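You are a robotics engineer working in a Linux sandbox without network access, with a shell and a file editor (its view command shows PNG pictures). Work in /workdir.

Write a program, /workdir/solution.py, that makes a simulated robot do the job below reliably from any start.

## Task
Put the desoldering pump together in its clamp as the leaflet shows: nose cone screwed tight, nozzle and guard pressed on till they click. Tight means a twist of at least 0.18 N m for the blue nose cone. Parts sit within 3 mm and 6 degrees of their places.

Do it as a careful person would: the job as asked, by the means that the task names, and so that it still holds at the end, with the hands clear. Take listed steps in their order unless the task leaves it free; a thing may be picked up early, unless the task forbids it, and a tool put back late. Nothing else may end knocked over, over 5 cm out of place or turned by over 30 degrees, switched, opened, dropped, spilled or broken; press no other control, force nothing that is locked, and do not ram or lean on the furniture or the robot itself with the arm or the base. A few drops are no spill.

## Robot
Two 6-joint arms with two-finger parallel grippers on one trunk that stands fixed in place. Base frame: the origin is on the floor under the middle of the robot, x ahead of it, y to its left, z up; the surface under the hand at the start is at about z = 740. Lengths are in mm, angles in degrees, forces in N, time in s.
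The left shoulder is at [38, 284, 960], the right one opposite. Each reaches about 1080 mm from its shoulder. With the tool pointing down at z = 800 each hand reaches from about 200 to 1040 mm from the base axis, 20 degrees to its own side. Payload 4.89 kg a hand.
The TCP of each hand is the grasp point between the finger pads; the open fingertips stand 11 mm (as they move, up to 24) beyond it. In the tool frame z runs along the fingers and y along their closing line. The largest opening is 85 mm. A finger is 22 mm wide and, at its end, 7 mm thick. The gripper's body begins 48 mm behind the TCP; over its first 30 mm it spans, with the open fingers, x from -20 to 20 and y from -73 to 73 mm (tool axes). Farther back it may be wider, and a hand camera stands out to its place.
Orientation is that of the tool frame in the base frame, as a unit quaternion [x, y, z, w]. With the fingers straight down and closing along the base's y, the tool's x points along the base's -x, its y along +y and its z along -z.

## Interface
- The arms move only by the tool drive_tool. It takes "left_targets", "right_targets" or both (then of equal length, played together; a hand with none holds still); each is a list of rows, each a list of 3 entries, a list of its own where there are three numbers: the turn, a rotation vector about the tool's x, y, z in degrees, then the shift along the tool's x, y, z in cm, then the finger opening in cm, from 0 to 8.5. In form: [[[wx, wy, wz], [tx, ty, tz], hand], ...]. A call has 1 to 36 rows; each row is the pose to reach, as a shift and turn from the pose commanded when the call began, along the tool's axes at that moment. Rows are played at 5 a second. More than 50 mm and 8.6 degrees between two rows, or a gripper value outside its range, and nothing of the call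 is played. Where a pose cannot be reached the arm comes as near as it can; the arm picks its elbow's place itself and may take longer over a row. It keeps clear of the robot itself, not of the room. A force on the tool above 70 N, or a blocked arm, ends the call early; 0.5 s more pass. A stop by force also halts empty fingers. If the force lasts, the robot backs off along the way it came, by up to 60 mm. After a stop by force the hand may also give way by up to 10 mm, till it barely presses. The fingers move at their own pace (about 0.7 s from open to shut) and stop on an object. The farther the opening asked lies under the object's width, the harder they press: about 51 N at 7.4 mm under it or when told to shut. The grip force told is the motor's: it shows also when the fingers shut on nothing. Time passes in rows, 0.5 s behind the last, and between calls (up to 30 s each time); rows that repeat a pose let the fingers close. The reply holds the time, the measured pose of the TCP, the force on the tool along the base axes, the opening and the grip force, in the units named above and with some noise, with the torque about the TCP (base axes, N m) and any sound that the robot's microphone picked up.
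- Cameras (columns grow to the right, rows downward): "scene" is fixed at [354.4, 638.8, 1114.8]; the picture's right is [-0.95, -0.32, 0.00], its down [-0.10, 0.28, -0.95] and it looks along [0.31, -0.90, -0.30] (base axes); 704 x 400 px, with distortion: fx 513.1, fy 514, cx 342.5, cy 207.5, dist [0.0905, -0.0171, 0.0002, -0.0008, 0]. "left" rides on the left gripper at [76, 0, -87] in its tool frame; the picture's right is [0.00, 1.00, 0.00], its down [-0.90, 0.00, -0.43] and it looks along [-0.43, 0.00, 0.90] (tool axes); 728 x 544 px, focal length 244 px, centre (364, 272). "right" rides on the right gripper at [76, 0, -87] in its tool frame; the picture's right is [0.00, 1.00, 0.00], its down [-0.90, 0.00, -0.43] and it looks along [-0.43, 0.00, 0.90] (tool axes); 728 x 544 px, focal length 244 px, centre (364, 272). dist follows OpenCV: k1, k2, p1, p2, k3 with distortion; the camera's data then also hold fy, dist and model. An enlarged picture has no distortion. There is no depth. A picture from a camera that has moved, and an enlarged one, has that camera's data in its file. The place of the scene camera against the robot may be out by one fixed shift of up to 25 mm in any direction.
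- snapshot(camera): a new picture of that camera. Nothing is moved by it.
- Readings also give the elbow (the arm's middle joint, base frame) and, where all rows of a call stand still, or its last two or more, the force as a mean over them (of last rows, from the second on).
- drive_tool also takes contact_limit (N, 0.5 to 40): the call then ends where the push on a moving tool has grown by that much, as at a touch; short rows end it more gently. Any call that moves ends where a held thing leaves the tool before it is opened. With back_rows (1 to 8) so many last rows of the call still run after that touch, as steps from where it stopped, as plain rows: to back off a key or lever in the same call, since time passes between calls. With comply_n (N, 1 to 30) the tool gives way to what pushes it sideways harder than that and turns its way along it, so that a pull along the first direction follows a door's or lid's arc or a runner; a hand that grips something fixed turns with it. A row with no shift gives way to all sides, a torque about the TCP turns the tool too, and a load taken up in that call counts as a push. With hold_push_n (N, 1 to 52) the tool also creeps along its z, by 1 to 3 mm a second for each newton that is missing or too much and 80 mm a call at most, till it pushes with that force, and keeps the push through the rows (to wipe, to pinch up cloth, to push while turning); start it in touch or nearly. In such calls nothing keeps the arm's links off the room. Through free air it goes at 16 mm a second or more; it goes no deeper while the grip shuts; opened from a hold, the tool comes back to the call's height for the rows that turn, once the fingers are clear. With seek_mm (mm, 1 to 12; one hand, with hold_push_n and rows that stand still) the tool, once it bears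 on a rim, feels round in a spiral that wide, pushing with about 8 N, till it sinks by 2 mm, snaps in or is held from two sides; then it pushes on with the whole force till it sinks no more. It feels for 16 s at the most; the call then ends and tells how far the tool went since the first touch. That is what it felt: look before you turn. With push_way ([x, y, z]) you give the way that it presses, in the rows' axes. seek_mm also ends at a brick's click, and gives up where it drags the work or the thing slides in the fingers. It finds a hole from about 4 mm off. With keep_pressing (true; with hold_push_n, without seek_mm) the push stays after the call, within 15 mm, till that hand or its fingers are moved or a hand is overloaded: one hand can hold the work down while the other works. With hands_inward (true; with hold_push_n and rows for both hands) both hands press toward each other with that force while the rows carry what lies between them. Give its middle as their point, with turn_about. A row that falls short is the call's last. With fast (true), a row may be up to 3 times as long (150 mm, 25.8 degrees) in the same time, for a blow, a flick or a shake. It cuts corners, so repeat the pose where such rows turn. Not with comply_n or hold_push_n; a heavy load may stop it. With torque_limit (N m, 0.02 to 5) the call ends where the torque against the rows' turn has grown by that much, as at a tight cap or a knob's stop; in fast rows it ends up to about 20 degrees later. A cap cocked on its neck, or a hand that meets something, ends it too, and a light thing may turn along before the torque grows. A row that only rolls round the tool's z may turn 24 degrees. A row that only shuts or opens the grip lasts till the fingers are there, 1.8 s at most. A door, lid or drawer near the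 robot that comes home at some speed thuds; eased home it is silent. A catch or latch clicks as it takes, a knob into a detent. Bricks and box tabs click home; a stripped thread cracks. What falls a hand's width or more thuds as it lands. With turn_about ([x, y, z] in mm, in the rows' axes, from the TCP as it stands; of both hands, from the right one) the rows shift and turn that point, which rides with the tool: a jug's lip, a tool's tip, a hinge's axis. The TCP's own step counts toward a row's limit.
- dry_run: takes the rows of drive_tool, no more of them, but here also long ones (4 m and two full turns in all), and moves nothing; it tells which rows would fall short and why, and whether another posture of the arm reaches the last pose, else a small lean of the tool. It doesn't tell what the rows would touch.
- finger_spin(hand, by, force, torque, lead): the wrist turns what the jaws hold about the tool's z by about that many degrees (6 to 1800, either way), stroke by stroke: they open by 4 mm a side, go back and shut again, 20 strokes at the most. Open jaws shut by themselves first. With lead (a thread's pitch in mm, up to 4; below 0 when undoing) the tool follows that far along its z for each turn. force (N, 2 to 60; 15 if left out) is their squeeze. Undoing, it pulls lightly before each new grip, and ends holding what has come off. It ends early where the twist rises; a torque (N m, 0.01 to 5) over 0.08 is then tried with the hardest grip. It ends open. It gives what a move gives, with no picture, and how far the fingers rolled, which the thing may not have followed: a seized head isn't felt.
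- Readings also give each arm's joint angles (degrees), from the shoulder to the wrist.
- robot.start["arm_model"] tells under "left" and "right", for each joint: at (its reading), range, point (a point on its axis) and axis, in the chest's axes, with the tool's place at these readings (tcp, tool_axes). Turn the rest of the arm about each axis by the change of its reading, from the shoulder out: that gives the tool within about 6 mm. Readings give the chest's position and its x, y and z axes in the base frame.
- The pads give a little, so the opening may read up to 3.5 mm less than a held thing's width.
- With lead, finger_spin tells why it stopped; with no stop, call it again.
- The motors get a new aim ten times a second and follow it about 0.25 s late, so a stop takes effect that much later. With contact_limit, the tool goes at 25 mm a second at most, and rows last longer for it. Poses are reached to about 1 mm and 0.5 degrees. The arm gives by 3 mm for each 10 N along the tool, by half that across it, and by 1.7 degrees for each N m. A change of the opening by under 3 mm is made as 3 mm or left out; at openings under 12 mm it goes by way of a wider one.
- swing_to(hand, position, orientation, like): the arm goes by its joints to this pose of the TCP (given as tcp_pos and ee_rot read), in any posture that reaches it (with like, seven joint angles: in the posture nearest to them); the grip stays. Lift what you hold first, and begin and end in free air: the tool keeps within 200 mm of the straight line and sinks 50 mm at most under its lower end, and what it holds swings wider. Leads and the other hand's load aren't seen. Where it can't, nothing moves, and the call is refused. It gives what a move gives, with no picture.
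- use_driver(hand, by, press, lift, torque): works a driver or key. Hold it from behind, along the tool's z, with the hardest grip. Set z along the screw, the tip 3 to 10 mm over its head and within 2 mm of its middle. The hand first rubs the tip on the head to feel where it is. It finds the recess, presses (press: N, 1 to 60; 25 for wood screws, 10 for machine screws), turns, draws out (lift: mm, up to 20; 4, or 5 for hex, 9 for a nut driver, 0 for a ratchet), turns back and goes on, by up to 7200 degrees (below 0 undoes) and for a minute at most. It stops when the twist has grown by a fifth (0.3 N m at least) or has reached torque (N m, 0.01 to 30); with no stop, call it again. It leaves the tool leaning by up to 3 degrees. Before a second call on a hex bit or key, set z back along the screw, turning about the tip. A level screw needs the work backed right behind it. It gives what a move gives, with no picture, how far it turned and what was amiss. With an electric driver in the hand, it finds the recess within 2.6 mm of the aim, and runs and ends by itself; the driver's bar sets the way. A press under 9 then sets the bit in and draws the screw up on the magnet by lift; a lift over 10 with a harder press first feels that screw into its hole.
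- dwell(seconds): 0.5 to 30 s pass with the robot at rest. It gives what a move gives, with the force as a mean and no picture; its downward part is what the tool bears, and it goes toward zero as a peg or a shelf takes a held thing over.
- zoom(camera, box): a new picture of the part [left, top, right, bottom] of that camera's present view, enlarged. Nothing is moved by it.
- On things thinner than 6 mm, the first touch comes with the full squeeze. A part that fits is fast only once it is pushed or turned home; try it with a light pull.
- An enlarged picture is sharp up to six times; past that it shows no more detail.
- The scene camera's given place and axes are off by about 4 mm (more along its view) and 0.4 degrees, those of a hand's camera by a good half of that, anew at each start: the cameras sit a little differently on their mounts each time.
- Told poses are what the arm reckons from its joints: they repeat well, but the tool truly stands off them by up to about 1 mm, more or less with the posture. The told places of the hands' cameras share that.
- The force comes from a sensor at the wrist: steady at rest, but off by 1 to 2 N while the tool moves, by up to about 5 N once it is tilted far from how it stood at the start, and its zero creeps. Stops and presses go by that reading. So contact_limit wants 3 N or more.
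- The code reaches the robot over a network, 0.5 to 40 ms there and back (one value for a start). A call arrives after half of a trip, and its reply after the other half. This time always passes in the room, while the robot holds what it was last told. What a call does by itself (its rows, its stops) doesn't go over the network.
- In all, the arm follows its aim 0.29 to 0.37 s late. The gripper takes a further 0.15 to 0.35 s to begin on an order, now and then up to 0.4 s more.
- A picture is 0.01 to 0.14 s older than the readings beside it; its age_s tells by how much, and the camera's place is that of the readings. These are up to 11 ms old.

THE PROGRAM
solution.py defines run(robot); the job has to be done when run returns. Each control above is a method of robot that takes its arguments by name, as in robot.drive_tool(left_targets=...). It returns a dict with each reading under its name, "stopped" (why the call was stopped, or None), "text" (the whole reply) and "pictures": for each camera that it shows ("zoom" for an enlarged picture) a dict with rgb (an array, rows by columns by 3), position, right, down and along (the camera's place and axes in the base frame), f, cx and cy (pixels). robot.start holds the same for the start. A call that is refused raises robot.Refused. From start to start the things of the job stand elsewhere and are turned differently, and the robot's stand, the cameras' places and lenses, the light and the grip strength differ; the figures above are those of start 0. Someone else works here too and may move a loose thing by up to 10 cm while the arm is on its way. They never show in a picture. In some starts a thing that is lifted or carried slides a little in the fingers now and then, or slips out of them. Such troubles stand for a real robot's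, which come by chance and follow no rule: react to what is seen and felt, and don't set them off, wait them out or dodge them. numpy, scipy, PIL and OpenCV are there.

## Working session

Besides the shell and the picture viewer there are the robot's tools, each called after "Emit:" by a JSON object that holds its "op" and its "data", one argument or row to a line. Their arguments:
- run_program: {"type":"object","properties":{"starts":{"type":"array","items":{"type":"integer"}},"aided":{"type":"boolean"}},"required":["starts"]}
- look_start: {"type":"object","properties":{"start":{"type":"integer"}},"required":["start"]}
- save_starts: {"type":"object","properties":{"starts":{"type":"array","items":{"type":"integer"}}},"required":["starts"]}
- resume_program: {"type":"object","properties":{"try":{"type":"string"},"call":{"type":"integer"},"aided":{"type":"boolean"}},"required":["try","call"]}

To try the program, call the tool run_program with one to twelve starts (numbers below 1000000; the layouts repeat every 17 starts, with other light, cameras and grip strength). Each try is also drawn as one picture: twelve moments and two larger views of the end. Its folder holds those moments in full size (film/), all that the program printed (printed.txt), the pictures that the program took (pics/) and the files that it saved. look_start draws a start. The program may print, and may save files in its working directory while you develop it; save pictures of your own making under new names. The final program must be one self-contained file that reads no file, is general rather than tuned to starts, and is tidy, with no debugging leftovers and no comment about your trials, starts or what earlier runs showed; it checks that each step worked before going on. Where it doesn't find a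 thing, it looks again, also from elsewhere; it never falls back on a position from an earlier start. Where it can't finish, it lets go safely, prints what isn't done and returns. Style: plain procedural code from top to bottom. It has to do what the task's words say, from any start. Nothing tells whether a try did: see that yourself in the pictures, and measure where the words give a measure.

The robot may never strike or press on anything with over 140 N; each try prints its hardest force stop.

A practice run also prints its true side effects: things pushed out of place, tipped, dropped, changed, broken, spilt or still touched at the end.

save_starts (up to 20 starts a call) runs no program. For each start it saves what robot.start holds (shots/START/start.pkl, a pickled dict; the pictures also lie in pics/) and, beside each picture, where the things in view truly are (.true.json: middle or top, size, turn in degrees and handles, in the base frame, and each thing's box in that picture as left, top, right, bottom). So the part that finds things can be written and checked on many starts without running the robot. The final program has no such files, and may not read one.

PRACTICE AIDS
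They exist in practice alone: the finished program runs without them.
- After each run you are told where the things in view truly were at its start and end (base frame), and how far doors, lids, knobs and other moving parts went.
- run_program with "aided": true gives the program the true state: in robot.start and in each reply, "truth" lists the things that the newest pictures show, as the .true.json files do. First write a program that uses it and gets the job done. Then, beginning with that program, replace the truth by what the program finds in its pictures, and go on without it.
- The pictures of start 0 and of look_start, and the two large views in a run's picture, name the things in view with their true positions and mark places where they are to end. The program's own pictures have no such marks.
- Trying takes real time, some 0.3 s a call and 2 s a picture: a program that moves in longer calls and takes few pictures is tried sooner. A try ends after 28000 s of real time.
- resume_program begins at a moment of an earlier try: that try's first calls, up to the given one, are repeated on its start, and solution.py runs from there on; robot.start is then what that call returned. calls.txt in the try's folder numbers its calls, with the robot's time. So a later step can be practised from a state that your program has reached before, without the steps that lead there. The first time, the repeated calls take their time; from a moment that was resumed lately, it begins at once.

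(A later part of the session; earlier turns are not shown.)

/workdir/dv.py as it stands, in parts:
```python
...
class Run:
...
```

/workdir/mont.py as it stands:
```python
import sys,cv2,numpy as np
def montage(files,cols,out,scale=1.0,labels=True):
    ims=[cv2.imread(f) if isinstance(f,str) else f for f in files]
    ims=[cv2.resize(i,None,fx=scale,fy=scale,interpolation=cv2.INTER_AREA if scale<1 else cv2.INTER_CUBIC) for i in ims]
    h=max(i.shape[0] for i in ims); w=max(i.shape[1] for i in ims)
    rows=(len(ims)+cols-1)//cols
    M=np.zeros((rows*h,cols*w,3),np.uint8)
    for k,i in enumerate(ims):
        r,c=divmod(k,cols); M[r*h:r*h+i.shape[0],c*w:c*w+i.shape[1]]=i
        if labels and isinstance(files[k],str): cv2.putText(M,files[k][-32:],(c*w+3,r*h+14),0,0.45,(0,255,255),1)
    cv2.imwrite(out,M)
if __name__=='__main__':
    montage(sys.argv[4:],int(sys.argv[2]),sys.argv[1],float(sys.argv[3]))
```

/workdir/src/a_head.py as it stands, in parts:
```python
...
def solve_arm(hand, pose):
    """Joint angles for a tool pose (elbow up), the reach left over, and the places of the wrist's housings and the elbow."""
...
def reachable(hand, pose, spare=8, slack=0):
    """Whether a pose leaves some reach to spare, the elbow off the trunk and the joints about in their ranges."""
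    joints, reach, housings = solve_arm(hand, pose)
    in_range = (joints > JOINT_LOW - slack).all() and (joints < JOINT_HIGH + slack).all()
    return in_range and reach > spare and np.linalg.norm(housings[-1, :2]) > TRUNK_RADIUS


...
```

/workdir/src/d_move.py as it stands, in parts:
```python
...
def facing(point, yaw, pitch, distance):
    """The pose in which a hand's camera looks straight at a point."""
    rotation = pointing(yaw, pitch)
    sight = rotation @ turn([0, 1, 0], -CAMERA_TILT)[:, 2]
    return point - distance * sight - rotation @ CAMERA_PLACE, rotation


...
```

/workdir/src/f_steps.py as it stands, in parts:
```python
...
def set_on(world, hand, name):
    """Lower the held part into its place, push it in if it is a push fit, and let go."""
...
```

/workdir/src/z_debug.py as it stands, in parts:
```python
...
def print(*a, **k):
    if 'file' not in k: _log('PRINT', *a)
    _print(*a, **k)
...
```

```bash
cd /workdir && cat > t25.py <<'E'
import glob,re,sys
for f in sorted(glob.glob('runs/02[1-9]*/log.txt')+glob.glob('runs/03*/log.txt')):
    L=open(f).read().split('\n')
    for i,l in enumerate(L):
        if re.search(r'press <(nozzle|guard)',l):
            rim=[x for x in L[:i] if 'watch' in x][-1]
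            rim=re.search(r'rim (\[[^]]*\])',rim).group(1)
            j=i+1; out=[]
            while ' = ' not in L[j] and 'PRINT' not in L[j]:
                m=re.search(r"F (\[[^]]*\]).*'hold_push_n': (\d+)",L[j])
                if m: out.append(m.group(2)+('*' if 'HEARD' in L[j] else ''))
                j+=1
            print(f.split('/')[1], rim, re.sub(' +',' ',l[8:]), out)
E
python3 t25.py; grep -c "set_on.*nozzle" runs/02[2-5]*/log.txt | wc -l; grep -n "blocked" runs/*/log.txt | cut -c1-250
```

```text
46
runs/025_start94/log.txt:81: 310.5   drive r 10 [231.5, -155.6, 1000.1] off [52.8 13.3 25.3] F [-0.1, 0.4, 0.6] Tz 0.03 op 85.0 0.0 {} stopped in row 9 (right hand): the arm was blocked (forearm on something outside); the com 
runs/025_start94/log.txt:83: 311.8   drive r 9 [229.3, -153.3, 999.0] off [ 69.5 -53.8  24.2] F [-0.4, 0.3, 0.6] Tz 0.04 op 85.0 0.1 {} stopped in row 3 (right hand): the arm was blocked (forearm on something outside); the com 
```

```bash
cd /workdir && cat t10.py | head -40; ls runs/025_start94 runs/025_start94/film; grep -n "30[4-9]\.\|31[01]\." runs/025_start94/calls.txt | cut -c1-300 | head
```

```text
from dv import *
def setpose(w,hand,pose,op):
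    w['reply'][hand+'_tcp_pos']=pose[0]; w['reply'][hand+'_ee_rot']=Rotation.from_matrix(pose[1]).as_quat(); w['reply'][hand+'_opening']=op; w['aim'][hand]=pose
def why(w,hand,goal):
    heights = np.minimum(cv2.dilate(height_map(w, surroundings(w) + stack(w)), disc(17)), CLUTTER_TOP)
    start=w['aim'][hand]
    print('start',start[0],solve_arm(hand,start)[:2],'head',headroom(w,hand,start,heights),'elbow',elbow_room(w,hand,start))
    print('goal',goal[0],solve_arm(hand,goal)[:2],'head',headroom(w,hand,goal,heights),'elbow',elbow_room(w,hand,goal))
    for cruise in (0, 880, 920, 960, 1000, 1040, 1080, 1130):
        first, last = [within_reach(hand, shifted(end, UP * (cruise - end[0][2])), end[0]) if cruise > end[0][2] else end for end in (start, goal)]
        across = sweep(hand, first, last)
        poses = line(start, first, 35) * (first is not start) + across + line(last, goal, 35) * (last is not goal)
        print(cruise,'head',[int(headroom(w,hand,p,heights)) for p in [first]+across][:14],'reach',all(reachable(hand,p,0) for p in poses),'elbow',int(min(elbow_room(w,hand,p) for p in poses)))
if __name__=='__main__':
  for s in (68,69,75):
    r=Run('022_start%d'%s); w=r.world; w['reply']={}
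    for h in SIDE: setpose(w,h,w['aim'][h],w['opening'][h] or 26)
    print(s,w['rim'],w['aim']['left'][0]); why(w,'right',parking(w,'right'))
runs/025_start94:
calls.txt
ck_fit_part_gasket.txt
ck_fit_part_guard.txt
ck_fit_part_nosecone.txt
ck_fit_part_nozzle.txt
ck_fit_part_piston.txt
ck_fit_part_seal.txt
ck_fit_part_spring.txt
ck_park_left.txt
ck_park_right.txt
ck_prepare_left.txt
ck_prepare_right.txt
dbg.pkl
film
film.png
log.txt
pics
printed.txt
solution.py

runs/025_start94/film:
00_0s.png
01_41s.png
02_69s.png
03_111s.png
04_173s.png
05_245s.png
06_308s.png
07_427s.png
08_592s.png
09_774s.png
10_859s.png
11_993s.png
142:142 304.9 s drive_tool
143:143 304.9 s zoom
144:144 304.9 s zoom
145:145 308.0 s drive_tool
146:146 310.5 s drive_tool
147:147 311.8 s drive_tool
```

```bash
cd /workdir && sed -i "s/press <(/press +<(/" t25.py && python3 t25.py; cat > t26.py <<'E'
from dv import *
r=Run('025_start94'); w=r.world
for yaw in range(-120,121,15):
  for further in (0,60):
    p,R=facing(np.zeros(3),yaw,10,350+further)
    t=np.array([178.7,-168.9,974.8])-p
    if 735<t[2]<800:
        j,s,h=solve_arm('right',(np.array([231.5,-155.6,1000]),R)); print(yaw,further,'target',t,'j',j,'elbow',h[-1],'wr',h[2], reachable('right',(np.array([178.7,-168.9,974.8]),R)))
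E
python3 t26.py
```

```text
022_start68 [633.9 -42.1 887. ] press <nozzle [631.6 -39.6 921.3] tilt 2.5 hd 72> []
022_start69 [631.5 -16.3 887. ] press <nozzle [630.5 -16.8 919.7] tilt 3.7 hd -164> []
022_start70 [712.9  88.2 887. ] press <nozzle [712.7 88.3 919.4] tilt 4.5 hd -148> ['15', '25*']
022_start71 [662.9 -13.8 887. ] press <nozzle [663.5 -13.2 918.5] tilt 1.6 hd 18> ['15', '25', '35', '45']
022_start71 [663.  -14.2 887. ] press <nozzle [663.2 -13.6 917.9] tilt 4.4 hd 14> ['15', '25', '35', '45']
022_start71 [662.9 -13.9 887. ] press <nozzle [663.4 -13.3 917.6] tilt 4.9 hd 11> ['15', '25', '35', '45']
022_start71 [662.9 -14.  887. ] press <nozzle [663.4 -13.5 917.5] tilt 5.1 hd 9> ['15', '25', '35', '45']
022_start71 [663.1 -13.7 887. ] press <nozzle [664.1 -12.9 917.1] tilt 2.8 hd -22> ['15', '25', '35', '45*']
022_start71 [662.9 -14.3 887. ] press <nozzle [662.7 -14.1 916. ] tilt 5.1 hd 11> ['15']
022_start71 [663.  -14.1 887. ] press <nozzle [662.7 -14. 916. ] tilt 5.4 hd 8> ['15']
022_start71 [663.  -14.2 887. ] press <nozzle [662.7 -14. 915.9] tilt 5.4 hd 8> ['15']
022_start73 [647.8  63.4 887. ] press <nozzle [647.6 63.6 919.5] tilt 1.1 hd -162> ['15', '25*']
022_start81 [846.6 -21.1 887. ] press <nozzle [844.9 -22.1 918.8] tilt 1.9 hd -158> ['15', '25', '35', '45']
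022_start81 [846.7 -20.9 887. ] press <nozzle [846.6 -21.7 917.3] tilt 5.0 hd -162> ['15', '25']
022_start81 [846.7 -21.  887. ] press <nozzle [846.5 -21.8 917.2] tilt 4.6 hd -162> ['15', '25']
022_start81 [846.5 -20.9 887. ] press <nozzle [846.4 -21.8 917.3] tilt 4.4 hd -160> ['15']
022_start81 [846.3 -20.4 887. ] press <nozzle [846.2 -21.5 917. ] tilt 3.8 hd -170> ['15']
022_start81 [846.5 -21.  887. ] press <nozzle [846.4 -21.7 917.1] tilt 4.0 hd -159> ['15']
022_start81 [846.5 -21.  887. ] press <nozzle [846.3 -21.8 917.2] tilt 3.9 hd -160> ['15']
022_start81 [846.6 -20.9 887. ] press <nozzle [846.5 -21.7 917.1] tilt 4.0 hd -159> ['15']
022_start81 [846.2 -20.5 887. ] press <nozzle [846.2 -21.6 917. ] tilt 3.6 hd -170> ['15']
023_start68 [633.4 -41.3 887. ] press <nozzle [633.8 -41.5 920.9] tilt 0.6 hd -139> ['10', '20', '30*']
023_start71 [582.9 -28.1 887. ] press <nozzle [582.2 -28.6 920.1] tilt 0.4 hd -5> ['10', '20', '30*']
023_start76 [675.7 -88.2 887. ] press <nozzle [675.9 -88.1 921.6] tilt 0.9 hd 37> ['10', '20', '30*']
023_start77 [625.6  98.1 887. ] press <nozzle [625.4 97.8 921.4] tilt 0.9 hd -147> ['10', '20', '30*']
023_start78 [730.3 -18.6 887. ] press <nozzle [729.7 -18.4 921.6] tilt 0.8 hd -163> ['10', '20', '30*']
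023_start79 [817.4 -30.4 887. ] press <nozzle [816.8 -30.3 921.6] tilt 1.3 hd -161> ['10', '20', '30*']
023_start80 [640.2 -71.2 887. ] press <nozzle [640.3 -70.9 919.3] tilt 1.5 hd -137> ['10', '20', '30*']
023_start81 [845.7 -21.3 887. ] press <nozzle [846.2 -21.2 920.9] tilt 1.4 hd -157> ['10', '20', '30*']
023_start82 [800.5 -17.6 887. ] press <nozzle [801.2 -17.5 921.5] tilt 1.9 hd -153> ['10', '20*']
023_start83 [763.4 -18.6 887. ] press <nozzle [764. -18.5 922. ] tilt 0.8 hd 25> ['10', '20', '30*']
023_start84 [ 694.6 -139.8  887. ] press <nozzle [ 694.6 -139.8 921.7] tilt 0.9 hd -142> ['10', '20', '30*']
024_start68 [633.5 -41.5 887. ] press <nozzle [633. -41.3 921.7] tilt 0.9 hd -148> ['10', '20', '30*']
024_start77 [625.6  97.7 887. ] press <nozzle [624.8 97.4 921.7] tilt 0.3 hd -155> ['10', '20', '30*']
024_start79 [817.4 -30.6 887. ] press <nozzle [817.1 -30.9 921.6] tilt 0.7 hd -151> ['10', '20', '30*']
024_start81 [846.5 -20.6 887. ] press <nozzle [846.3 -21.2 920.2] tilt 1.4 hd -170> ['10', '20', '30*']
025_start85 [634.8 -41.1 887. ] press <nozzle [634.5 -41.1 917.3] tilt 1.3 hd -149> ['10', '20*']
025_start86 [631.  -15.3 887. ] press <nozzle [630.4 -15.7 921.3] tilt 1.5 hd -136> ['10', '20', '30*']
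025_start87 [645.2  45.8 887. ] press <nozzle [645.1 46.6 921.9] tilt 0.9 hd -165> ['10', '20', '30*']
025_start88 [663.6 -13.6 887. ] press <nozzle [663.4 -13.7 921.4] tilt 0.1 hd 70> ['10', '20', '30*']
025_start89 [633.8 -99.5 887. ] press <nozzle [633.8 -99. 921.4] tilt 0.1 hd -160> ['10', '20', '30*']
025_start90 [648.3  63.2 887. ] press <nozzle [649.6 63.8 923.1] tilt 1.8 hd 172> ['10', '20', '30', '40', '50']
025_start90 [648.5  63.4 887. ] press <nozzle [649.5 64. 922.8] tilt 4.2 hd -157> ['10', '20', '30', '40', '50']
025_start90 [648.4  63.5 887. ] press <nozzle [649.5 64.1 922.7] tilt 3.8 hd -156> ['10', '20', '30', '40', '50']
025_start90 [648.4  63.6 887. ] press <nozzle [649.5 64.2 922.7] tilt 4.2 hd -150> ['10', '20', '30', '40', '50']
025_start90 [648.6  63.4 887. ] press <nozzle [649.8 63.2 923.1] tilt 4.0 hd -160> ['10', '20', '30', '40', '50*']
025_start91 [811.8  48.5 887. ] press <nozzle [811.7 48.5 920.2] tilt 1.0 hd -155> ['10', '20', '30*']
025_start92 [611.3  -6.9 887. ] press <nozzle [610.5 -6.9 920. ] tilt 2.3 hd -152> ['10', '20*']
025_start93 [675.8 -88.4 887. ] press <nozzle [676.1 -88.6 921.6] tilt 0.9 hd 35> ['10', '20', '30*']
025_start94 [626.1  98.4 887. ] press <nozzle [626. 98.2 920.5] tilt 0.8 hd -150> ['10', '20*']
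025_start95 [730.1 -18.9 887. ] press <nozzle [730.2 -19.7 921.6] tilt 0.7 hd -141> ['10', '20', '30*']
025_start96 [818.4 -31.  887. ] press <nozzle [817. -31. 921.8] tilt 0.4 hd 158> ['10', '20', '30', '40*']
-120 0 target [ 122.05 -267.01  762.34] j [ 35.34 -19.99 125.57  96.47  94.15 155.67] elbow [ -58.54 -504.06 1359.38] wr [ 249.48 -285.63 1254.15] True
-105 0 target [ 149.38 -278.33  762.34] j [ 36.97 -20.26 126.04  97.88  96.14 142.39] elbow [ -57.56 -508.49 1358.72] wr [ 243.82 -281.64 1252.08] True
-90 0 target [ 178.7  -282.19  762.34] j [ 38.33 -20.91 126.88  99.72  97.83 128.76] elbow [ -59.01 -514.1  1357.  ] wr [ 236.63 -280.34 1249.19] True
-75 0 target [ 208.02 -278.33  762.34] j [ 39.35 -21.94 128.03 101.93  99.1  114.68] elbow [ -62.79 -520.68 1354.22] wr [ 228.46 -281.87 1245.57] True
-60 0 target [ 235.35 -267.01  762.34] j [ 39.94 -23.28 129.43 104.4   99.85 100.09] elbow [ -68.8  -527.86 1350.39] wr [ 219.88 -286.12 1241.37] True
-45 0 target [ 258.81 -249.01  762.34] j [ 40.03 -24.89 130.99 106.98  99.96  84.96] elbow [ -76.95 -535.05 1345.53] wr [ 211.42 -292.8  1236.8 ] True
-30 0 target [ 276.81 -225.55  762.34] j [ 39.56 -26.68 132.61 109.45  99.36  69.27] elbow [ -87.12 -541.53 1339.75] wr [ 203.5  -301.47 1232.18] True
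-15 0 target [ 288.13 -198.22  762.34] j [ 38.49 -28.57 134.16 111.58  98.02  53.07] elbow [ -99.09 -546.49 1333.25] wr [ 196.46 -311.51 1227.89] True
0 0 target [ 291.99 -168.9   762.34] j [ 36.83 -30.45 135.54 113.12  95.98  36.41] elbow [-112.38 -549.11 1326.39] wr [ 190.56 -322.21 1224.35] True
15 0 target [ 288.13 -139.58  762.34] j [ 34.68 -32.18 136.62 113.87  93.35  19.4 ] elbow [-126.15 -548.8  1319.7 ] wr [ 186.03 -332.8  1221.94] True
30 0 target [ 276.81 -112.25  762.34] j [ 32.19 -33.62 137.33 113.71  90.38   2.16] elbow [-139.13 -545.35 1313.92] wr [ 183.15 -342.48 1220.97] True
45 0 target [258.81 -88.79 762.34] j [ 29.61 -34.59 137.61 112.67  87.36 -15.17] elbow [-149.79 -539.21 1309.86] wr [ 182.27 -350.52 1221.56] True
60 0 target [235.35 -70.79 762.34] j [ 27.2  -34.97 137.44 110.89  84.6  -32.4 ] elbow [-156.67 -531.36 1308.25] wr [ 183.76 -356.39 1223.66] True
75 0 target [208.02 -59.47 762.34] j [ 25.23 -34.69 136.83 108.64  82.38 -49.34] elbow [-158.82 -523.1  1309.44] wr [ 187.86 -359.76 1227.01] True
90 0 target [178.7  -55.61 762.34] j [ 23.86 -33.77 135.86 106.16  80.86 -65.81] elbow [-156.07 -515.57 1313.28] wr [ 194.48 -360.52 1231.21] True
105 0 target [149.38 -59.47 762.34] j [ 23.17 -32.33 134.6  103.7   80.1  -81.71] elbow [-148.96 -509.43 1319.12] wr [ 203.19 -358.72 1235.82] True
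120 0 target [122.05 -70.79 762.34] j [ 23.14 -30.53 133.15 101.42  80.07 -96.96] elbow [-138.5  -504.84 1326.09] wr [ 213.24 -354.5  1240.43] True
```

View /workdir/runs/025_start94/film.png

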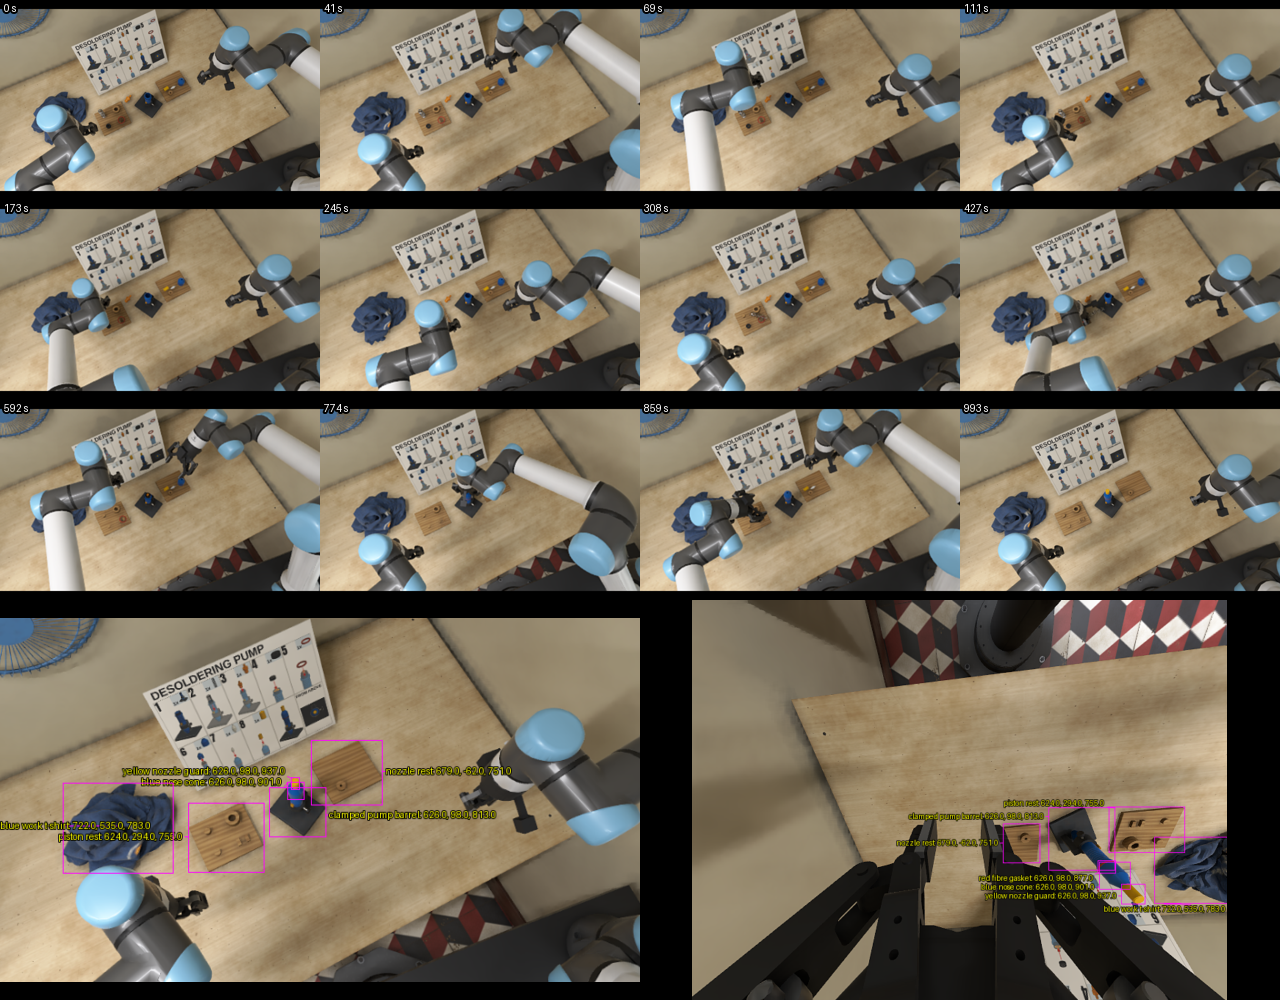

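```bash
cd /workdir && cat src/c_map.py
```

```text
# ---------------------------------------------------------------- the table as a whole

def map_points(height, step=1):
    x, y = np.meshgrid(np.arange(0, MAP_SIZE[0], step), np.arange(0, MAP_SIZE[1], step), indexing="ij")
    return np.dstack([x + MAP_CORNER[0], y + MAP_CORNER[1], np.full(x.shape, height)])


def cells(points):
    index = np.clip(points[..., :2] - MAP_CORNER + 0.5, 0, np.subtract(MAP_SIZE, 1)).astype(int)
    return index[..., 0], index[..., 1]


def rectangle(centre, yaw, size):
    """The cells of a map that a rectangle covers."""
    corners = np.array([(-1, -1), (-1, 1), (1, 1), (1, -1)]) * size / 2 @ turn(UP, yaw)[:2, :2].T + centre
    return cv2.fillPoly(np.zeros(MAP_SIZE, np.uint8), [np.column_stack(cells(corners)[::-1]).astype(np.int32)], 1) > 0


def circle(centre, radius):
    row, column = cells(centre)
    return cv2.circle(np.zeros(MAP_SIZE, np.uint8), (int(column), int(row)), radius, 1, -1) > 0


def mean_tint(views, colour, points):
    """A colour's share at the points, as a mean over the views that show them."""
    total, count = 0.0, 0.01
    for view in views:
        pixels = project(view, points)
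        seen = in_picture(view, pixels)
        total, count = total + seen * sample(tint(view, colour), pixels), count + seen
    return (total / count).astype(np.float32)


def spot_barrel(views):
    """Where a blue column stands on a dark foot with bare table round it: the score and the column's rim."""
    places = map_points(CLAMP_TOP, 4)
    column = np.mean([mean_tint(views, "blue", places + UP * height) for height in (75, 90, 105, 120)], 0)
    foot, around = [cv2.filter2D(mean_tint(views, colour, places), -1, ring / ring.sum())
                    for colour, ring in (("black", disc(24) * 1.0), ("wood", disc(46) - np.pad(disc(38), 4) * 1.0))]
    scores = cv2.GaussianBlur(column, (0, 0), 2) * foot * around
    best = np.unravel_index(scores.argmax(), scores.shape)
    return scores[best], places[best] + UP * (RIM - CLAMP_TOP)


def fit_rectangle(field, size, centre, reach):
    """Fit a rectangle round a bright patch of a map: the score, its centre and its turn."""
    along = np.linspace(-0.9, 0.9, 19)
    border = np.vstack([np.column_stack([along, 0 * along + side])[:, ::flip] for side in (-1, 1) for flip in (-1, 1)])
    inward = -border * (abs(border) == 1)
    border, yaw = border * size / 2, 0.0
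    for reach, span, band in ((reach, 90, 5), (3, 4, 2)):
        steps = np.linspace(-reach, reach, 13)
        shifts = centre - MAP_CORNER + np.stack(np.meshgrid(steps, steps), -1).reshape(-1, 1, 2)
        smooth, tries = cv2.GaussianBlur(field, (0, 0), band / 1.5).T.copy(), []
        for trial in yaw + np.linspace(-span, span, 49):
            within, without = [sample(smooth, shifts + (border + side * inward) @ turn(UP, trial)[:2, :2].T)
                               for side in (band, -band)]
            scores = (within - without).mean(1)
            tries.append((scores.max(), shifts[scores.argmax(), 0] + MAP_CORNER, trial))
        score, centre, yaw = max(tries, key=lambda entry: entry[0])
    return score, centre, yaw


def make_board(kind, centre, yaw):
    """A board with its holders, each under the name of the part that it carries."""
    places = [np.r_[centre, BOARD_TOP] + turn(UP, yaw) @ [x, y, 0] for _, x, y, _, _ in HOLDERS[kind]]
    return {"kind": kind, "centre": centre, "yaw": yaw,
            "holders": {part: (shape, place, UP) for (shape, _, _, part, _), place in zip(HOLDERS[kind], places)},
            "rests": {part: place + UP * height for (_, _, _, part, height), place in zip(HOLDERS[kind], places)}}


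def board_evidence(views, board, earlier):
    """What speaks for a reading of a board: its socket's edge, parts on their holders, and where it lay before."""
    socket, edges = next(iter(board["holders"].values())), [0.0]
    shifts = np.array(list(itertools.product(range(-2, 3), repeat=2)))[:, None]
    for view in views:
        points, pixels, outward, _ = outline(view, socket, ())
        bore = np.linalg.norm((points - socket[1])[:, :2], axis=1) < SHAPES[socket[0]]["radius"] - 1
        if len(points) > 80:
            image = np.dstack([view["light"], tint(view, "board")])
            within, without = [sample(image, shifts + pixels + side * outward) for side in (-1.5, 1.5)]
            steps = np.minimum(abs(within - without)[..., 0], 0.2) * within[..., 1] * np.maximum(without[..., 1], bore)
            edges.append(steps.mean(1).max())
    parts = sum(mean_tint(views, COLOURS[part], skin((part, place, UP))[::7]).mean()
                for part, place in board["rests"].items() if part != "spring")
    memory = sum(np.cos(np.radians(old["yaw"] - board["yaw"])) for old in earlier
                 if old["kind"] == board["kind"] and np.linalg.norm(old["centre"] - board["centre"]) < 130)
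    return 10 * max(edges) + parts + memory


def find_boards(views, earlier):
    """The boards in the views. One that has not moved keeps its earlier, closer measurements."""
    field, readings = mean_tint(views, "board", map_points(BOARD_TOP)), []
    for _ in HOLDERS:
        share = cv2.blur(field, (141, 141))
        start = np.unravel_index(share.argmax(), share.shape) + MAP_CORNER
        score, centre, yaw = fit_rectangle(field, BOARD_SIZE, start, 18)
        field[rectangle(centre, yaw, np.add(BOARD_SIZE, 8))] = 0
        if score > 0.25:
            boards = [make_board(kind, centre, way) for kind in range(len(HOLDERS)) for way in (yaw, yaw + 180)]
            readings.append([(board_evidence(views, board, earlier), board) for board in boards])
    choices = [choice for choice in itertools.product(*readings)
               if len({board["kind"] for _, board in choice}) == len(choice)]
    best = max(choices, key=lambda choice: sum(evidence for evidence, _ in choice))
    return [next((old for old in earlier if np.linalg.norm(old["centre"] - board["centre"]) < 4
                  and angle(level(old["yaw"]), level(board["yaw"])) < 3), board) for _, board in best]


def solid(mask, closing, opening):
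    """A mask with its gaps filled and its specks removed."""
    closed = cv2.morphologyEx(mask.astype(np.uint8), cv2.MORPH_CLOSE, closing)
    return cv2.morphologyEx(closed, cv2.MORPH_OPEN, opening) > 0


def map_ground(views, rim, boards):
    """The heights of table, boards, clamp, cloth and leaflet, and the cells where bare table was seen."""
    points = map_points(TABLE, 3)
    wood, cloth, other = [np.zeros(points.shape[:2], bool) for _ in range(3)]
    for view in views:
        pixels = project(view, points)
        seen = in_picture(view, pixels) & ~hidden(view, points.reshape(-1, 3), ()).reshape(wood.shape)
        wooden = sample(tint(view, "wood"), pixels) > 0.5
        wood |= seen & wooden
        seen &= sample(barrel_mask(view, rim, 30), pixels) == 0
        cloth |= seen & (sample(tint(view, "cloth"), pixels) > 0.5)
        other |= seen & ~wooden
    _, centre, yaw = fit_rectangle(1 - mean_tint(views, "wood", map_points(CLAMP_TOP)), CLAMP_SIZE, rim[:2], 3)
    clamp = rectangle(centre, yaw, np.add(CLAMP_SIZE, 3))
    other &= ~rectangle(centre, yaw, np.add(CLAMP_SIZE, 30))[::3, ::3]
    cloth = solid(solid(cloth & ~wood, disc(5), disc(15)), disc(25), disc(21))
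    paper = solid(other & ~cloth, disc(5), np.ones((5, 31), np.uint8))
    paper = solid(paper, np.ones((1, 61), np.uint8), disc(1))
    slope = np.minimum(1.5 * 3 * np.maximum.accumulate(paper, 0).cumsum(0), CLUTTER_TOP - TABLE)
    clutter = np.maximum(slope, 100 * cv2.dilate(cloth.astype(np.uint8), disc(7))).astype(np.float32)
    ground = TABLE + cv2.resize(cv2.dilate(clutter, disc(7)), None, fx=3, fy=3)[:MAP_SIZE[0], :MAP_SIZE[1]]
    raised = [(rectangle(board["centre"], board["yaw"], np.add(BOARD_SIZE, 4)), BOARD_TOP) for board in boards]
    for area, top in raised + [(clamp, CLAMP_TOP)] + [(circle(rim, radius), top) for radius, top in CLAMP_COLUMNS]:
        ground[area] = np.maximum(ground[area], top)
    behind, beside = np.moveaxis(map_points(TABLE)[..., :2] - rim[:2], 2, 0)
    ground[(behind + 0.27 * abs(beside) > ROOM_BEHIND) | (abs(beside) + 0.27 * abs(behind) > ROOM_BESIDE)] = WALL_TOP
    return ground, np.kron(wood, np.ones((3, 3), bool))[:MAP_SIZE[0], :MAP_SIZE[1]] & (ground == TABLE)


def barrel_mask(view, rim, radius):
    ends = np.round(project(view, np.array([rim + UP * 40, rim - UP * 135]))).astype(int).tolist()
    width = min(1000, int(2 * radius * pixels_per_mm(view, rim)) + 1)
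    return cv2.line(np.zeros(view["light"].shape, np.uint8), *ends, 1, width)


def resting_guesses(name, point, sight):
    """A part in each way it may rest at the height of the boards, with its middle on a line of sight."""
    guesses = []
    for tilt in RESTING_TILTS[name]:
        height = BOARD_TOP - skin(centred(name, np.zeros(3), turn(level(0), tilt) @ UP))[:, 2].min()
        ways = [0] if tilt % 180 == 0 else range(0, 180, 10) if tilt == 90 and name in REVERSIBLE else range(0, 360, 20)
        centre = point + sight * (height - point[2]) / sight[2]
        guesses += [centred(name, centre, turn(level(way), tilt).round(9) @ UP) for way in ways]
    return guesses


def spot_part(views, name, rim, ground):
    """Patches of a part's colour and size, the most likely one first. Each comes as a list of guesses."""
    shape, patches = SHAPES[name], []
    least, most = sorted([np.pi * shape["radius"] ** 2, 2 * shape["radius"] * shape["high"]])
    for view in views:
        strength = tint(view, COLOURS[name], view["at"] + view["axes"][2] * 400)
        mask = (strength > (0.25 if name == "spring" else 0.6)) & (barrel_mask(view, rim, 17) == 0)
        if name == "seal":  # The clamp's foot is black too, but not as dark.
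            mask &= cv2.morphologyEx(view["light"], cv2.MORPH_BLACKHAT, disc(41)) > 0.2
            mask = solid(mask, disc(1), disc(5))
        _, labels, stats, centres = cv2.connectedComponentsWithStats(mask.astype(np.uint8))
        for label in np.flatnonzero(stats[:, cv2.CC_STAT_AREA] > 15)[1:]:
            sight = ray(view, centres[label])
            place = view["at"] + sight * (BOARD_TOP - view["at"][2]) / min(sight[2], -0.1)
            area = stats[label, cv2.CC_STAT_AREA] / pixels_per_mm(view, place) ** 2
            on_table = sight[2] < -0.3 and ground[cells(place)] < TABLE + 45 and not hidden(view, place[None], ())[0]
            if on_table and 0.15 * least < area < 2.5 * most:
                patch = (labels == label).astype(np.uint8)
                around = cv2.dilate(patch, disc(25)) > cv2.dilate(patch, disc(9))
                setting = max(tint(view, "wood")[around].mean(), 0.7 * (np.linalg.norm((place - rim)[:2]) < 75))
                likelihood = min(1, area / (0.6 * least)) * (0.2 + setting) * strength[patch > 0].mean()
                patches.append((likelihood, view, place, sight))
    spots = []
    for likelihood, view, place, sight in sorted(patches, key=lambda entry: -entry[0])[:6]:
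        guesses = resting_guesses(name, place, sight)
        score = max(slide([view], [guess], (), (8, 8, 0))[0] for guess in guesses[:2] + guesses[2::3])
        spots.append((likelihood * score, guesses))
    return [guesses for _, guesses in sorted(spots, key=lambda entry: -entry[0])]
```

```bash
cd /workdir && cat src/b_vision.py; cat sub.py; cat dv.py
```

```text
# ---------------------------------------------------------------- reading pictures

def make_view(picture, white, fix, hands):
    """A picture with its corrected camera, its colours against the table's, and the hands' poses."""
    left, _, right = np.linalg.svd([picture["right"], picture["down"], picture["along"]])
    rgb = cv2.GaussianBlur(picture["rgb"].astype(np.float32), (0, 0), 1.1) / white.astype(np.float32)
    total = rgb.sum(2) + 0.06
    view = {"at": np.array(picture["position"], float), "axes": left @ right, "f": picture["f"],
            "centre": np.array([picture["cx"], picture["cy"]]) - 0.5, "hands": hands,
            "tones": np.sqrt(rgb + 0.025) * 210, "light": np.log(total / 3), "tints": {},
            "red": (rgb[..., 0] - rgb[..., 1]) / total, "blue": (rgb[..., 2] - rgb[..., 1]) / total}
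    move_camera(view, fix)
    return view


def move_camera(view, change):
    """Shift and turn a view's camera, both in the camera's own axes."""
    view["at"] = view["at"] + change[:3] @ view["axes"]
    view["axes"] = Rotation.from_rotvec(change[3:], degrees=True).as_matrix() @ view["axes"]


def project(view, points):
    local = (points - view["at"]) @ view["axes"].T
    return view["centre"] + view["f"] * local[..., :2] / np.maximum(local[..., 2:], 1.0)


def ray(view, pixel):
    return unit(np.append((pixel - view["centre"]) / view["f"], 1) @ view["axes"])


def pixels_per_mm(view, point):
    return view["f"] / max(1.0, (point - view["at"]) @ view["axes"][2])


def in_picture(view, pixels):
    return ((pixels > 3) & (pixels < np.array(view["light"].shape[::-1]) - 4)).all(-1)


def sample(image, pixels):
    """The image's values at an array of pixels."""
    flat = pixels.reshape(-1, 2).astype(np.float32)
    rows = np.vstack([flat, np.zeros((-len(flat) % 256, 2), np.float32)]).reshape(-1, 256, 2)
    values = cv2.remap(image, rows, None, cv2.INTER_LINEAR, borderMode=cv2.BORDER_REPLICATE)
    return values.reshape(-1, *image.shape[2:])[:len(flat)].reshape(pixels.shape[:-1] + image.shape[2:])


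def disc(diameter):
    return cv2.getStructuringElement(cv2.MORPH_ELLIPSE, (int(diameter) | 1,) * 2)


def coils(view, scale):
    """Where thin grey lines lie close together, as the turns of the spring do."""
    light, kernel = view["light"], disc(max(4.0, 2.4 * scale))
    thin = cv2.morphologyEx(light, cv2.MORPH_CLOSE, kernel) - cv2.morphologyEx(light, cv2.MORPH_OPEN, kernel)
    warmth = view["red"] - view["blue"]
    grey = cv2.dilate(ramp(warmth, 0.1, 0.03) * ramp(view["blue"], 0.2, 0.12), disc(1.2 * scale))
    wire = ramp(thin, 0.07, 0.2) * grey
    filled = cv2.morphologyEx(wire, cv2.MORPH_CLOSE, disc(6.5 * scale))
    return cv2.GaussianBlur(cv2.morphologyEx(filled, cv2.MORPH_OPEN, disc(8 * scale)), (0, 0), 0.5 * scale)


def tint(view, colour, near=None):
    """How well each pixel has a colour, from 0 to 1. The spring's "wire" needs a point to judge sizes by."""
    if colour not in view["tints"]:
        red, blue, light = view["red"], view["blue"], view["light"]
        warmth = red - blue
        rules = {
            "blue": lambda: ramp(blue, 0.17, 0.25),
            "glossy blue": lambda: 0.5 * ramp(warmth, 0.0, -0.08) * ramp(blue, 0.03, 0.08) + 0.5 * ramp(blue, 0.12, 0.22),
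            "cloth": lambda: ramp(blue, 0.11, 0.15),
            "orange": lambda: ramp(warmth, 0.2, 0.3) * ramp(red + 0.4 * blue, 0.01, 0.04) * ramp(blue, -0.08, -0.13),
            "yellow": lambda: ramp(blue, -0.13, -0.2) * ramp(red + 0.4 * blue, 0.04, 0.01),
            "red": lambda: ramp(red + 0.8 * blue, 0.07, 0.15),
            "white": lambda: ramp(warmth, 0.0, -0.05) * ramp(blue, 0.14, 0.1) * ramp(light, -1.2, -0.7),
            "black": lambda: ramp(warmth, 0.04, -0.02) * ramp(blue, 0.18, 0.13) * ramp(light, -0.5, -0.9),
            "board": lambda: ramp(warmth, 0.05, 0.09) * ramp(warmth, 0.27, 0.21),
            "wood": lambda: ramp(warmth, -0.055, -0.035) * ramp(warmth, 0.27, 0.21),
            "wire": lambda: coils(view, pixels_per_mm(view, near)),
        }
        view["tints"][colour] = rules[colour]().astype(np.float32)
    return view["tints"][colour]


def tones(view, thing):
    """The picture in which a thing's edges are sought."""
    if thing[0] == "spring":
        return np.dstack([tint(view, "wire", middle(thing)) * 100] * 3)
    return view["tones"]


def hidden(view, points, blockers):
    """Which points lie behind a hand or behind one of the blocking things."""
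    covered = np.zeros(len(points), bool)
    for position, rotation, opening in view["hands"]:
        eye = (view["at"] - position) @ rotation
        sight = (points - view["at"]) @ rotation + 1e-9
        for low, high in hand_boxes(opening)[:-1]:
            first, second = (low - eye) / sight, (high - eye) / sight
            enter, leave = np.minimum(first, second).max(1), np.maximum(first, second).min(1)
            covered |= (enter < leave) & (leave > 0) & (enter < 0.997)
    for name, at, axis in blockers:
        local, eye = (points - at) @ frame(axis), (view["at"] - at) @ frame(axis)
        steps, distances = np.r_[np.geomspace(1.0, 55, 37), np.arange(61, 400, 6)], np.linalg.norm(local, axis=1)
        size = np.linalg.norm(SHAPES[name]["profile"], axis=1).max()
        steps = steps[(steps > distances.min(initial=400) - size) & (steps < distances.max(initial=0) + size)]
        covered |= inside(SHAPES[name], local + steps[:, None, None] * unit(eye - local)).any(0)
    return covered


def shape_edges(shape, eye, spacing):
    """Rims and flanks of a shape that face the eye: rows of point, tangent, normal and is-a-silhouette."""
    profile, normals = shape["profile"], shape["normals"]
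    rows = []
    for i, (radius, height) in enumerate(profile):
        if radius > 0:
            around = np.linspace(0, 2 * np.pi, max(12, int(2 * np.pi * radius / spacing)), endpoint=False)
            ring = np.column_stack([np.cos(around), np.sin(around), 0 * around])
            points = radius * ring + height * UP
            below, above = [ring * normal[0] + UP * normal[1] for normal in (normals[i - 1], normals[i])]
            sees_below, sees_above = [((eye - points) * normal).sum(1) > 0 for normal in (below, above)]
            bend = normals[i - 1][0] * normals[i][1] - normals[i - 1][1] * normals[i][0]
            brink = sees_below ^ sees_above
            keep = (brink & (bend > 0)) | (sees_below & sees_above & (abs(bend) > 0.6))
            rows.append(np.column_stack([points, ring[:, [1, 0, 2]] * [-1, 1, 0], unit(below + above), brink])[keep])
        (next_radius, next_height), (outward, upward) = profile[(i + 1) % len(profile)], normals[i]
        count = int(np.hypot(next_radius - radius, next_height - height) / spacing)
        if outward > 0.05 and count:
            grazing = (radius - upward * (eye[2] - height) / outward) / max(np.hypot(*eye[:2]), 1e-6)
            for sign in (-1, 1) if abs(grazing) < 1 else ():
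                ring = level(np.degrees(np.arctan2(eye[1], eye[0]) + sign * np.arccos(grazing)))
                start, end = radius * ring + height * UP, next_radius * ring + next_height * UP
                points = start + (np.arange(count)[:, None] + 0.5) / count * (end - start)
                rest = np.r_[unit(end - start), ring * outward + UP * upward, 1]
                rows.append(np.column_stack([points, np.tile(rest, (count, 1))]))
    return np.vstack(rows)


def outline(view, thing, blockers, rough=False):
    """A thing's visible edges: points, their pixels, outward directions in the picture, and which are outermost."""
    name, at, axis = thing
    shape, axes = SHAPES[name], frame(axis)
    eye = (view["at"] - at) @ axes
    rows = shape_edges(shape, eye, 1.5 if rough else 1.0)
    if name == "barrel":  # Its ribs and its thread have only a rough edge, the flange and the rim a clean one.
        rows = rows[rows[:, 2] > -40 if rough else (rows[:, 2] > -0.1) | (abs(rows[:, 2] + 14.5) < 2.6)]
    start = rows[:, :3] + 0.25 * rows[:, 6:9]
    sight = np.geomspace(0.5, 70, 36)[:, None, None] * unit(eye - start)
    outermost = (rows[:, 9] > 0) & ~inside(shape, start - sight).any(0)
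    points = at + rows[:, :3] @ axes.T
    pixels = project(view, points)
    seen = ~inside(shape, start + sight).any(0) & ~hidden(view, points, blockers) & in_picture(view, pixels)
    if name == "spring":
        seen &= outermost
    outward = unit(project(view, points + 0.1 * rows[:, 3:6] @ axes.T) - pixels)[:, ::-1] * [1, -1]
    facing = ((project(view, points + 0.1 * rows[:, 6:9] @ axes.T) - pixels) * outward).sum(1)
    outward *= np.where(facing < 0, -1, 1)[:, None]
    return points[seen], pixels[seen], outward[seen], outermost[seen]


def members(group, blockers):
    """Each thing of a group, with all that may hide it."""
    return [(thing, [*blockers, *group[:i], *group[i + 1:]]) for i, thing in enumerate(group)]


def slide(views, group, blockers, reach, axes=BASE_AXES):
    """Shift a group of things by up to reach (along the axes) to where its silhouettes fit best.

    Gives the score and the shifted group.
    """
    shifts = np.stack(np.meshgrid(*[np.arange(-int(r), int(r) + 1.0) for r in np.broadcast_to(reach, 3)]), -1)
    shifts = shifts.reshape(-1, 3) @ axes.T
    scores = -0.001 * np.linalg.norm(shifts, axis=1)
    for view in views:
        total, count = 0.0, 0
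        for thing, hiding in members(group, blockers):
            _, pixels, outward, outermost = outline(view, thing, hiding, rough=True)
            if not outermost.any():
                continue
            scale = pixels_per_mm(view, middle(thing))
            moves = (project(view, middle(thing) + shifts) - project(view, middle(thing))) / scale
            low = moves.min(0)
            grid = np.stack(np.meshgrid(*[np.arange(a, b + 1.2, 1.2) for a, b in zip(low, moves.max(0))]), -1)
            colour = tint(view, COLOURS[thing[0]], middle(thing))
            image = np.dstack([tones(view, thing), cv2.dilate(colour, disc(2 * SHEEN.get(thing[0], 0) * scale))])
            within, without = [sample(image, (grid.reshape(-1, 1, 2) + side * outward[outermost]) * scale + pixels[outermost])
                               for side in (-1, 1)]
            contrast = np.minimum(abs(within - without)[..., :3].max(2) / 25, 1)
            fit = (0.35 * (1 + contrast) * within[..., 3] + 0.3 * contrast - 0.35 * without[..., 3]).sum(1)
            total, count = total + sample(fit.reshape(grid.shape[:2]), (moves - low) / 1.2), count + outermost.sum()
        scores += total / max(count, 12) / len(views)
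    return scores.max(), [(name, at + shifts[scores.argmax()], axis) for name, at, axis in group]


def match(view, thing, blockers, reach, inner=False):
    """Seek the picture's edges across a thing's silhouette, and across its inner edges if asked.

    Gives the points, how far out each edge lies (mm), its weight, how a shift of the point would change
    that distance, how well the pixels just inside have the thing's colour, and which points are outermost.
    """
    points, pixels, outward, outermost = outline(view, thing, blockers)
    if not inner:
        points, pixels, outward, outermost = [column[outermost] for column in (points, pixels, outward, outermost)]
    if not len(points):
        return points, np.zeros(0), np.zeros(0), points, np.zeros(0), outermost
    scale = pixels_per_mm(view, middle(thing))
    steps = np.arange(-max(3, int(2 * reach * scale)) - 1, max(3, int(2 * reach * scale)) + 2)
    lines = pixels[:, None] + steps[:, None] * outward[:, None]
    image, along = tones(view, thing), (outward[:, ::-1] * [1, -1])[:, None]
    profile = sum(sample(image, lines + k * along) for k in (-2, 0, 2)) / 3
    slope, steps = np.linalg.norm(profile[:, 2:] - profile[:, :-2], axis=2), steps[1:-1]
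    colour = sample(tint(view, COLOURS[thing[0]], middle(thing)), lines[:, 1:-1] - 0.6 * scale * outward[:, None])
    peaks = (slope[:, 1:-1] >= slope[:, 2:]) & (slope[:, 1:-1] > slope[:, :-2])
    merit = (np.sqrt(slope) * (0.4 + colour) * np.exp(-0.5 * (steps / max(reach * scale, 1.5)) ** 2))[:, 1:-1] * peaks
    rows, best = np.arange(len(points)), merit.argmax(1) + 1
    before, peak, after = slope[rows, best - 1], slope[rows, best], slope[rows, best + 1]
    offset = steps[best] + np.clip(0.5 * (before - after) / np.minimum(before - 2 * peak + after, -1e-6), -1, 1)
    weight = ramp(peak, 3, 12) * (merit.max(1) > 0) * (0.3 + 0.7 * colour[rows, best])
    depthward = -(outward * (pixels - view["centre"])).sum(1) / view["f"]
    gradient = np.column_stack([outward, depthward]) @ view["axes"]
    return points, offset / scale, weight, gradient, colour[rows, best], outermost


def refine(views, group, blockers, reaches, shift, tilt=0, axes=BASE_AXES, camera=(0,) * 6):
    """Fit a group of things to the edges in the views, and move their cameras if these are given play.

    shift and tilt (along and about the axes) and camera tell how far each may be out.
    Gives the group and the cameras' change.
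    """
    play = np.r_[np.broadcast_to(shift, 3), np.broadcast_to(tilt, 3), camera] + 1e-4
    total = np.zeros(12)
    for reach in reaches:
        slopes, offsets, weights, pivot = [], [], [], middle(group[0])
        for view, (thing, hiding) in itertools.product(views, members(group, blockers)):
            points, offset, weight, gradient, _, _ = match(view, thing, hiding, reach, inner=reach < 0.5)
            local = gradient @ view["axes"].T
            slopes.append(np.hstack([gradient @ axes, np.radians(np.cross(points - pivot, gradient)) @ axes, -local,
                                     np.radians(np.cross((points - view["at"]) @ view["axes"].T, local))]))
            offsets.append(offset)
            weights.append(weight)
        slopes, offsets, weights = np.vstack(slopes), np.concatenate(offsets), np.concatenate(weights)
        step, spread = np.zeros(12), reach
        for _ in range(5):
            weighted = slopes.T * weights / (1 + ((slopes @ step - offsets) / spread) ** 2)
            step = np.linalg.solve(weighted @ slopes + np.diag(play ** -2), weighted @ offsets - total / play ** 2)
            spread = reach / 2.5
        total += step
        swing = Rotation.from_rotvec(axes @ step[3:6], degrees=True).as_matrix()
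        group = [(name, pivot + axes @ step[:3] + swing @ (at - pivot), swing @ axis) for name, at, axis in group]
        for view in views:
            move_camera(view, step[6:])
    return group, total[6:]


def support(views, group, blockers):
    """The share of a group's silhouettes that the views bear out by an edge and by colour."""
    votes = [np.zeros(10)]
    for view, (thing, hiding) in itertools.product(views, members(group, blockers)):
        tolerance = 1.0 if thing[0] == "spring" else 0.45
        _, offset, weight, _, colour, _ = match(view, thing, hiding, 1.5 * tolerance)
        votes.append((abs(offset) < tolerance) * ramp(weight, 0, 0.15) * (0.4 + 0.6 * colour))
    return np.concatenate(votes).mean()


def inner_support(views, thing, blockers):
    """How far the views speak for or against a thing's inner edges; it tells a part's two ends apart."""
    votes, count = 0.0, 10
    for view in views:
        _, offset, weight, _, _, outermost = match(view, thing, blockers, 0.45, inner=True)
        votes += ((abs(offset) < 0.4) * ramp(weight, 0, 0.2) - 0.3)[~outermost].sum()
        count += outermost.sum()
    return votes / count


def ripple(view, rim):
    """How strongly light and dark take turns down the far side of the barrel's bore, as on the spring's coils."""
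    sight = unit(rim - view["at"])
    arc = np.array([level(heading(sight) + off) for off in range(-25, 26, 2)]) * SHAPES["spring"]["radius"]
    depths = np.arange(10, np.clip(19 / np.tan(np.radians(angle(sight, -UP))), 20, 45), 0.25)
    shade = sample(view["tones"][..., 2], project(view, rim + arc - depths[:, None, None] * UP)).mean(1)[:, None]
    return np.std(cv2.GaussianBlur(shade, (0, 0), 1.5) - cv2.GaussianBlur(shade, (0, 0), 10))


def best_fit(views, guesses, blockers, reach, tilt, axes=BASE_AXES):
    """Try the guesses, each moved by up to reach, and fit the most likely ones. Gives a thing and its support."""
    tries = sorted((slide(views, [guess], blockers, reach, axes) for guess in guesses), key=lambda entry: -entry[0])
    reaches = (2, 1.5, 1.5, 1, 1, 0.8) if guesses[0][0] == "spring" else (2, 1.5, 1, 0.7, 0.5, 0.4, 0.3)
    fits = [refine(views, group, blockers, reaches, np.clip(reach, 0.2, 5), tilt, axes)[0] for _, group in tries[:5]]
    best = max(fits, key=lambda group: support(views, group, blockers) + inner_support(views, group[0], blockers))
    return best[0], support(views, best, blockers)


def agree_on(views, group, blockers):
    """Shift each view until a group of things fits it. What the shifts have in common is put down to the group.

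    The first view counts most. Gives the support, the shifted views and the place of the group's first thing.
    """
    fitted, slopes, offsets = [dict(view) for view in views], [0.3 * BASE_AXES], [np.zeros(3)]
    for view, weight in zip(fitted, (2, 1)):
        change = refine([view], group, blockers, (1.5, 1, 0.7, 0.5, 0.4, 0.3), 0, camera=(1.5, 1.5, 0, 0, 0, 0))[1]
        slopes.append(weight * view["axes"][:2])
        offsets.append(-weight * change[:2])
    share = min(support([view], group, blockers) for view in fitted)
    shift = np.linalg.lstsq(np.vstack(slopes), np.concatenate(offsets), rcond=None)[0] * [1, 1, 0]
    for view in fitted:
        view["at"] = view["at"] + shift
    return share, fitted, group[0][1] + shift


def fit_camera(views, rim):
    """One camera's error and the barrel's rim, from pictures of the barrel taken in many poses of the hand."""
    slopes, offsets = [], []
    for view in views:
        local = view["axes"] @ (rim - view["at"])
        seen = slide([view], [("barrel", rim, UP)], (), 12)[1][0][1]
        miss = (project(view, seen) - project(view, rim)) / pixels_per_mm(view, rim)
        for direction, offset in zip(np.column_stack([np.eye(2), -local[:2] / local[2]]), miss):
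            slopes.append(np.r_[direction @ view["axes"], -direction])
            offsets.append(offset)
    slopes = np.array(slopes)
    rough = np.linalg.solve(slopes.T @ slopes + np.diag([0.01, 0.01, 1, 0.02, 0.02, 0.02]), slopes.T @ offsets)
    fix = np.r_[rough[3:], 0, 0, 0]
    for view in views:
        move_camera(view, fix)
    (barrel,), change = refine(views, [("barrel", rim + rough[:3], UP)], (), (2, 2, 1.5, 1, 0.7, 0.5, 0.4, 0.3),
                               (5, 5, 0.3), camera=(3, 3, 3, 0.12, 0.12, 0.12))
    return fix + change, barrel[1]

def sub(path, a, b):
    path='/workdir/src/'+path
    s=open(path).read(); assert s.count(a)==1, (path,s.count(a),a); open(path,'w').write(s.replace(a,b))
import sys,pickle,numpy as np,cv2
exec(''.join(open('/workdir/src/%s.py'%n).read() for n in 'a_head b_vision c_map d_move e_grasp f_steps'.split()))
from mont import montage
np.set_printoptions(precision=2,suppress=True,linewidth=170)
class Run:
    def __init__(s,d):
        s.raw,s.fits,s.world=pickle.load(open('/workdir/runs/%s/dbg.pkl'%d,'rb'))
    def view(s,n):
        p,w,f,h=s.raw[n]; p=dict(p); p['rgb']=cv2.imdecode(p['rgb'],1); v=make_view(p,w,f,h); v['rgb']=p['rgb']; v['n']=n; return v
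    def drawn(s,n):
        v=s.view(n); im=v['rgb'][:,:,::-1].copy()
        for vs,g,b,r,t,th,sup in s.fits or []:
            for k,at,ax in vs:
                if k==n:
                    v['at'],v['axes']=at,ax
                    _,px,_,o=outline(v,th,b)
                    for q,kk in zip(px,o): cv2.circle(im,(int(round(q[0])),int(round(q[1]))),1,(0,255,0) if kk else (255,0,255),-1)
        cv2.putText(im,str(n),(5,30),0,1,(0,255,255),2); return im
def groundpic(w):
    g=cv2.applyColorMap(np.clip((w['ground']-740)*0.9,0,255).astype(np.uint8),cv2.COLORMAP_JET); g[w['bare']]=(120,160,190); return g[::-1,::-1].copy()
if __name__=='__main__':
    r=Run(sys.argv[1]); ns=[a for a in sys.argv[4:]]
    montage([cv2.resize(groundpic(r.world),(728,468)) if a=='g' else r.drawn(int(a)) for a in ns],int(sys.argv[2]),'/workdir/v/m.png',float(sys.argv[3]))
```

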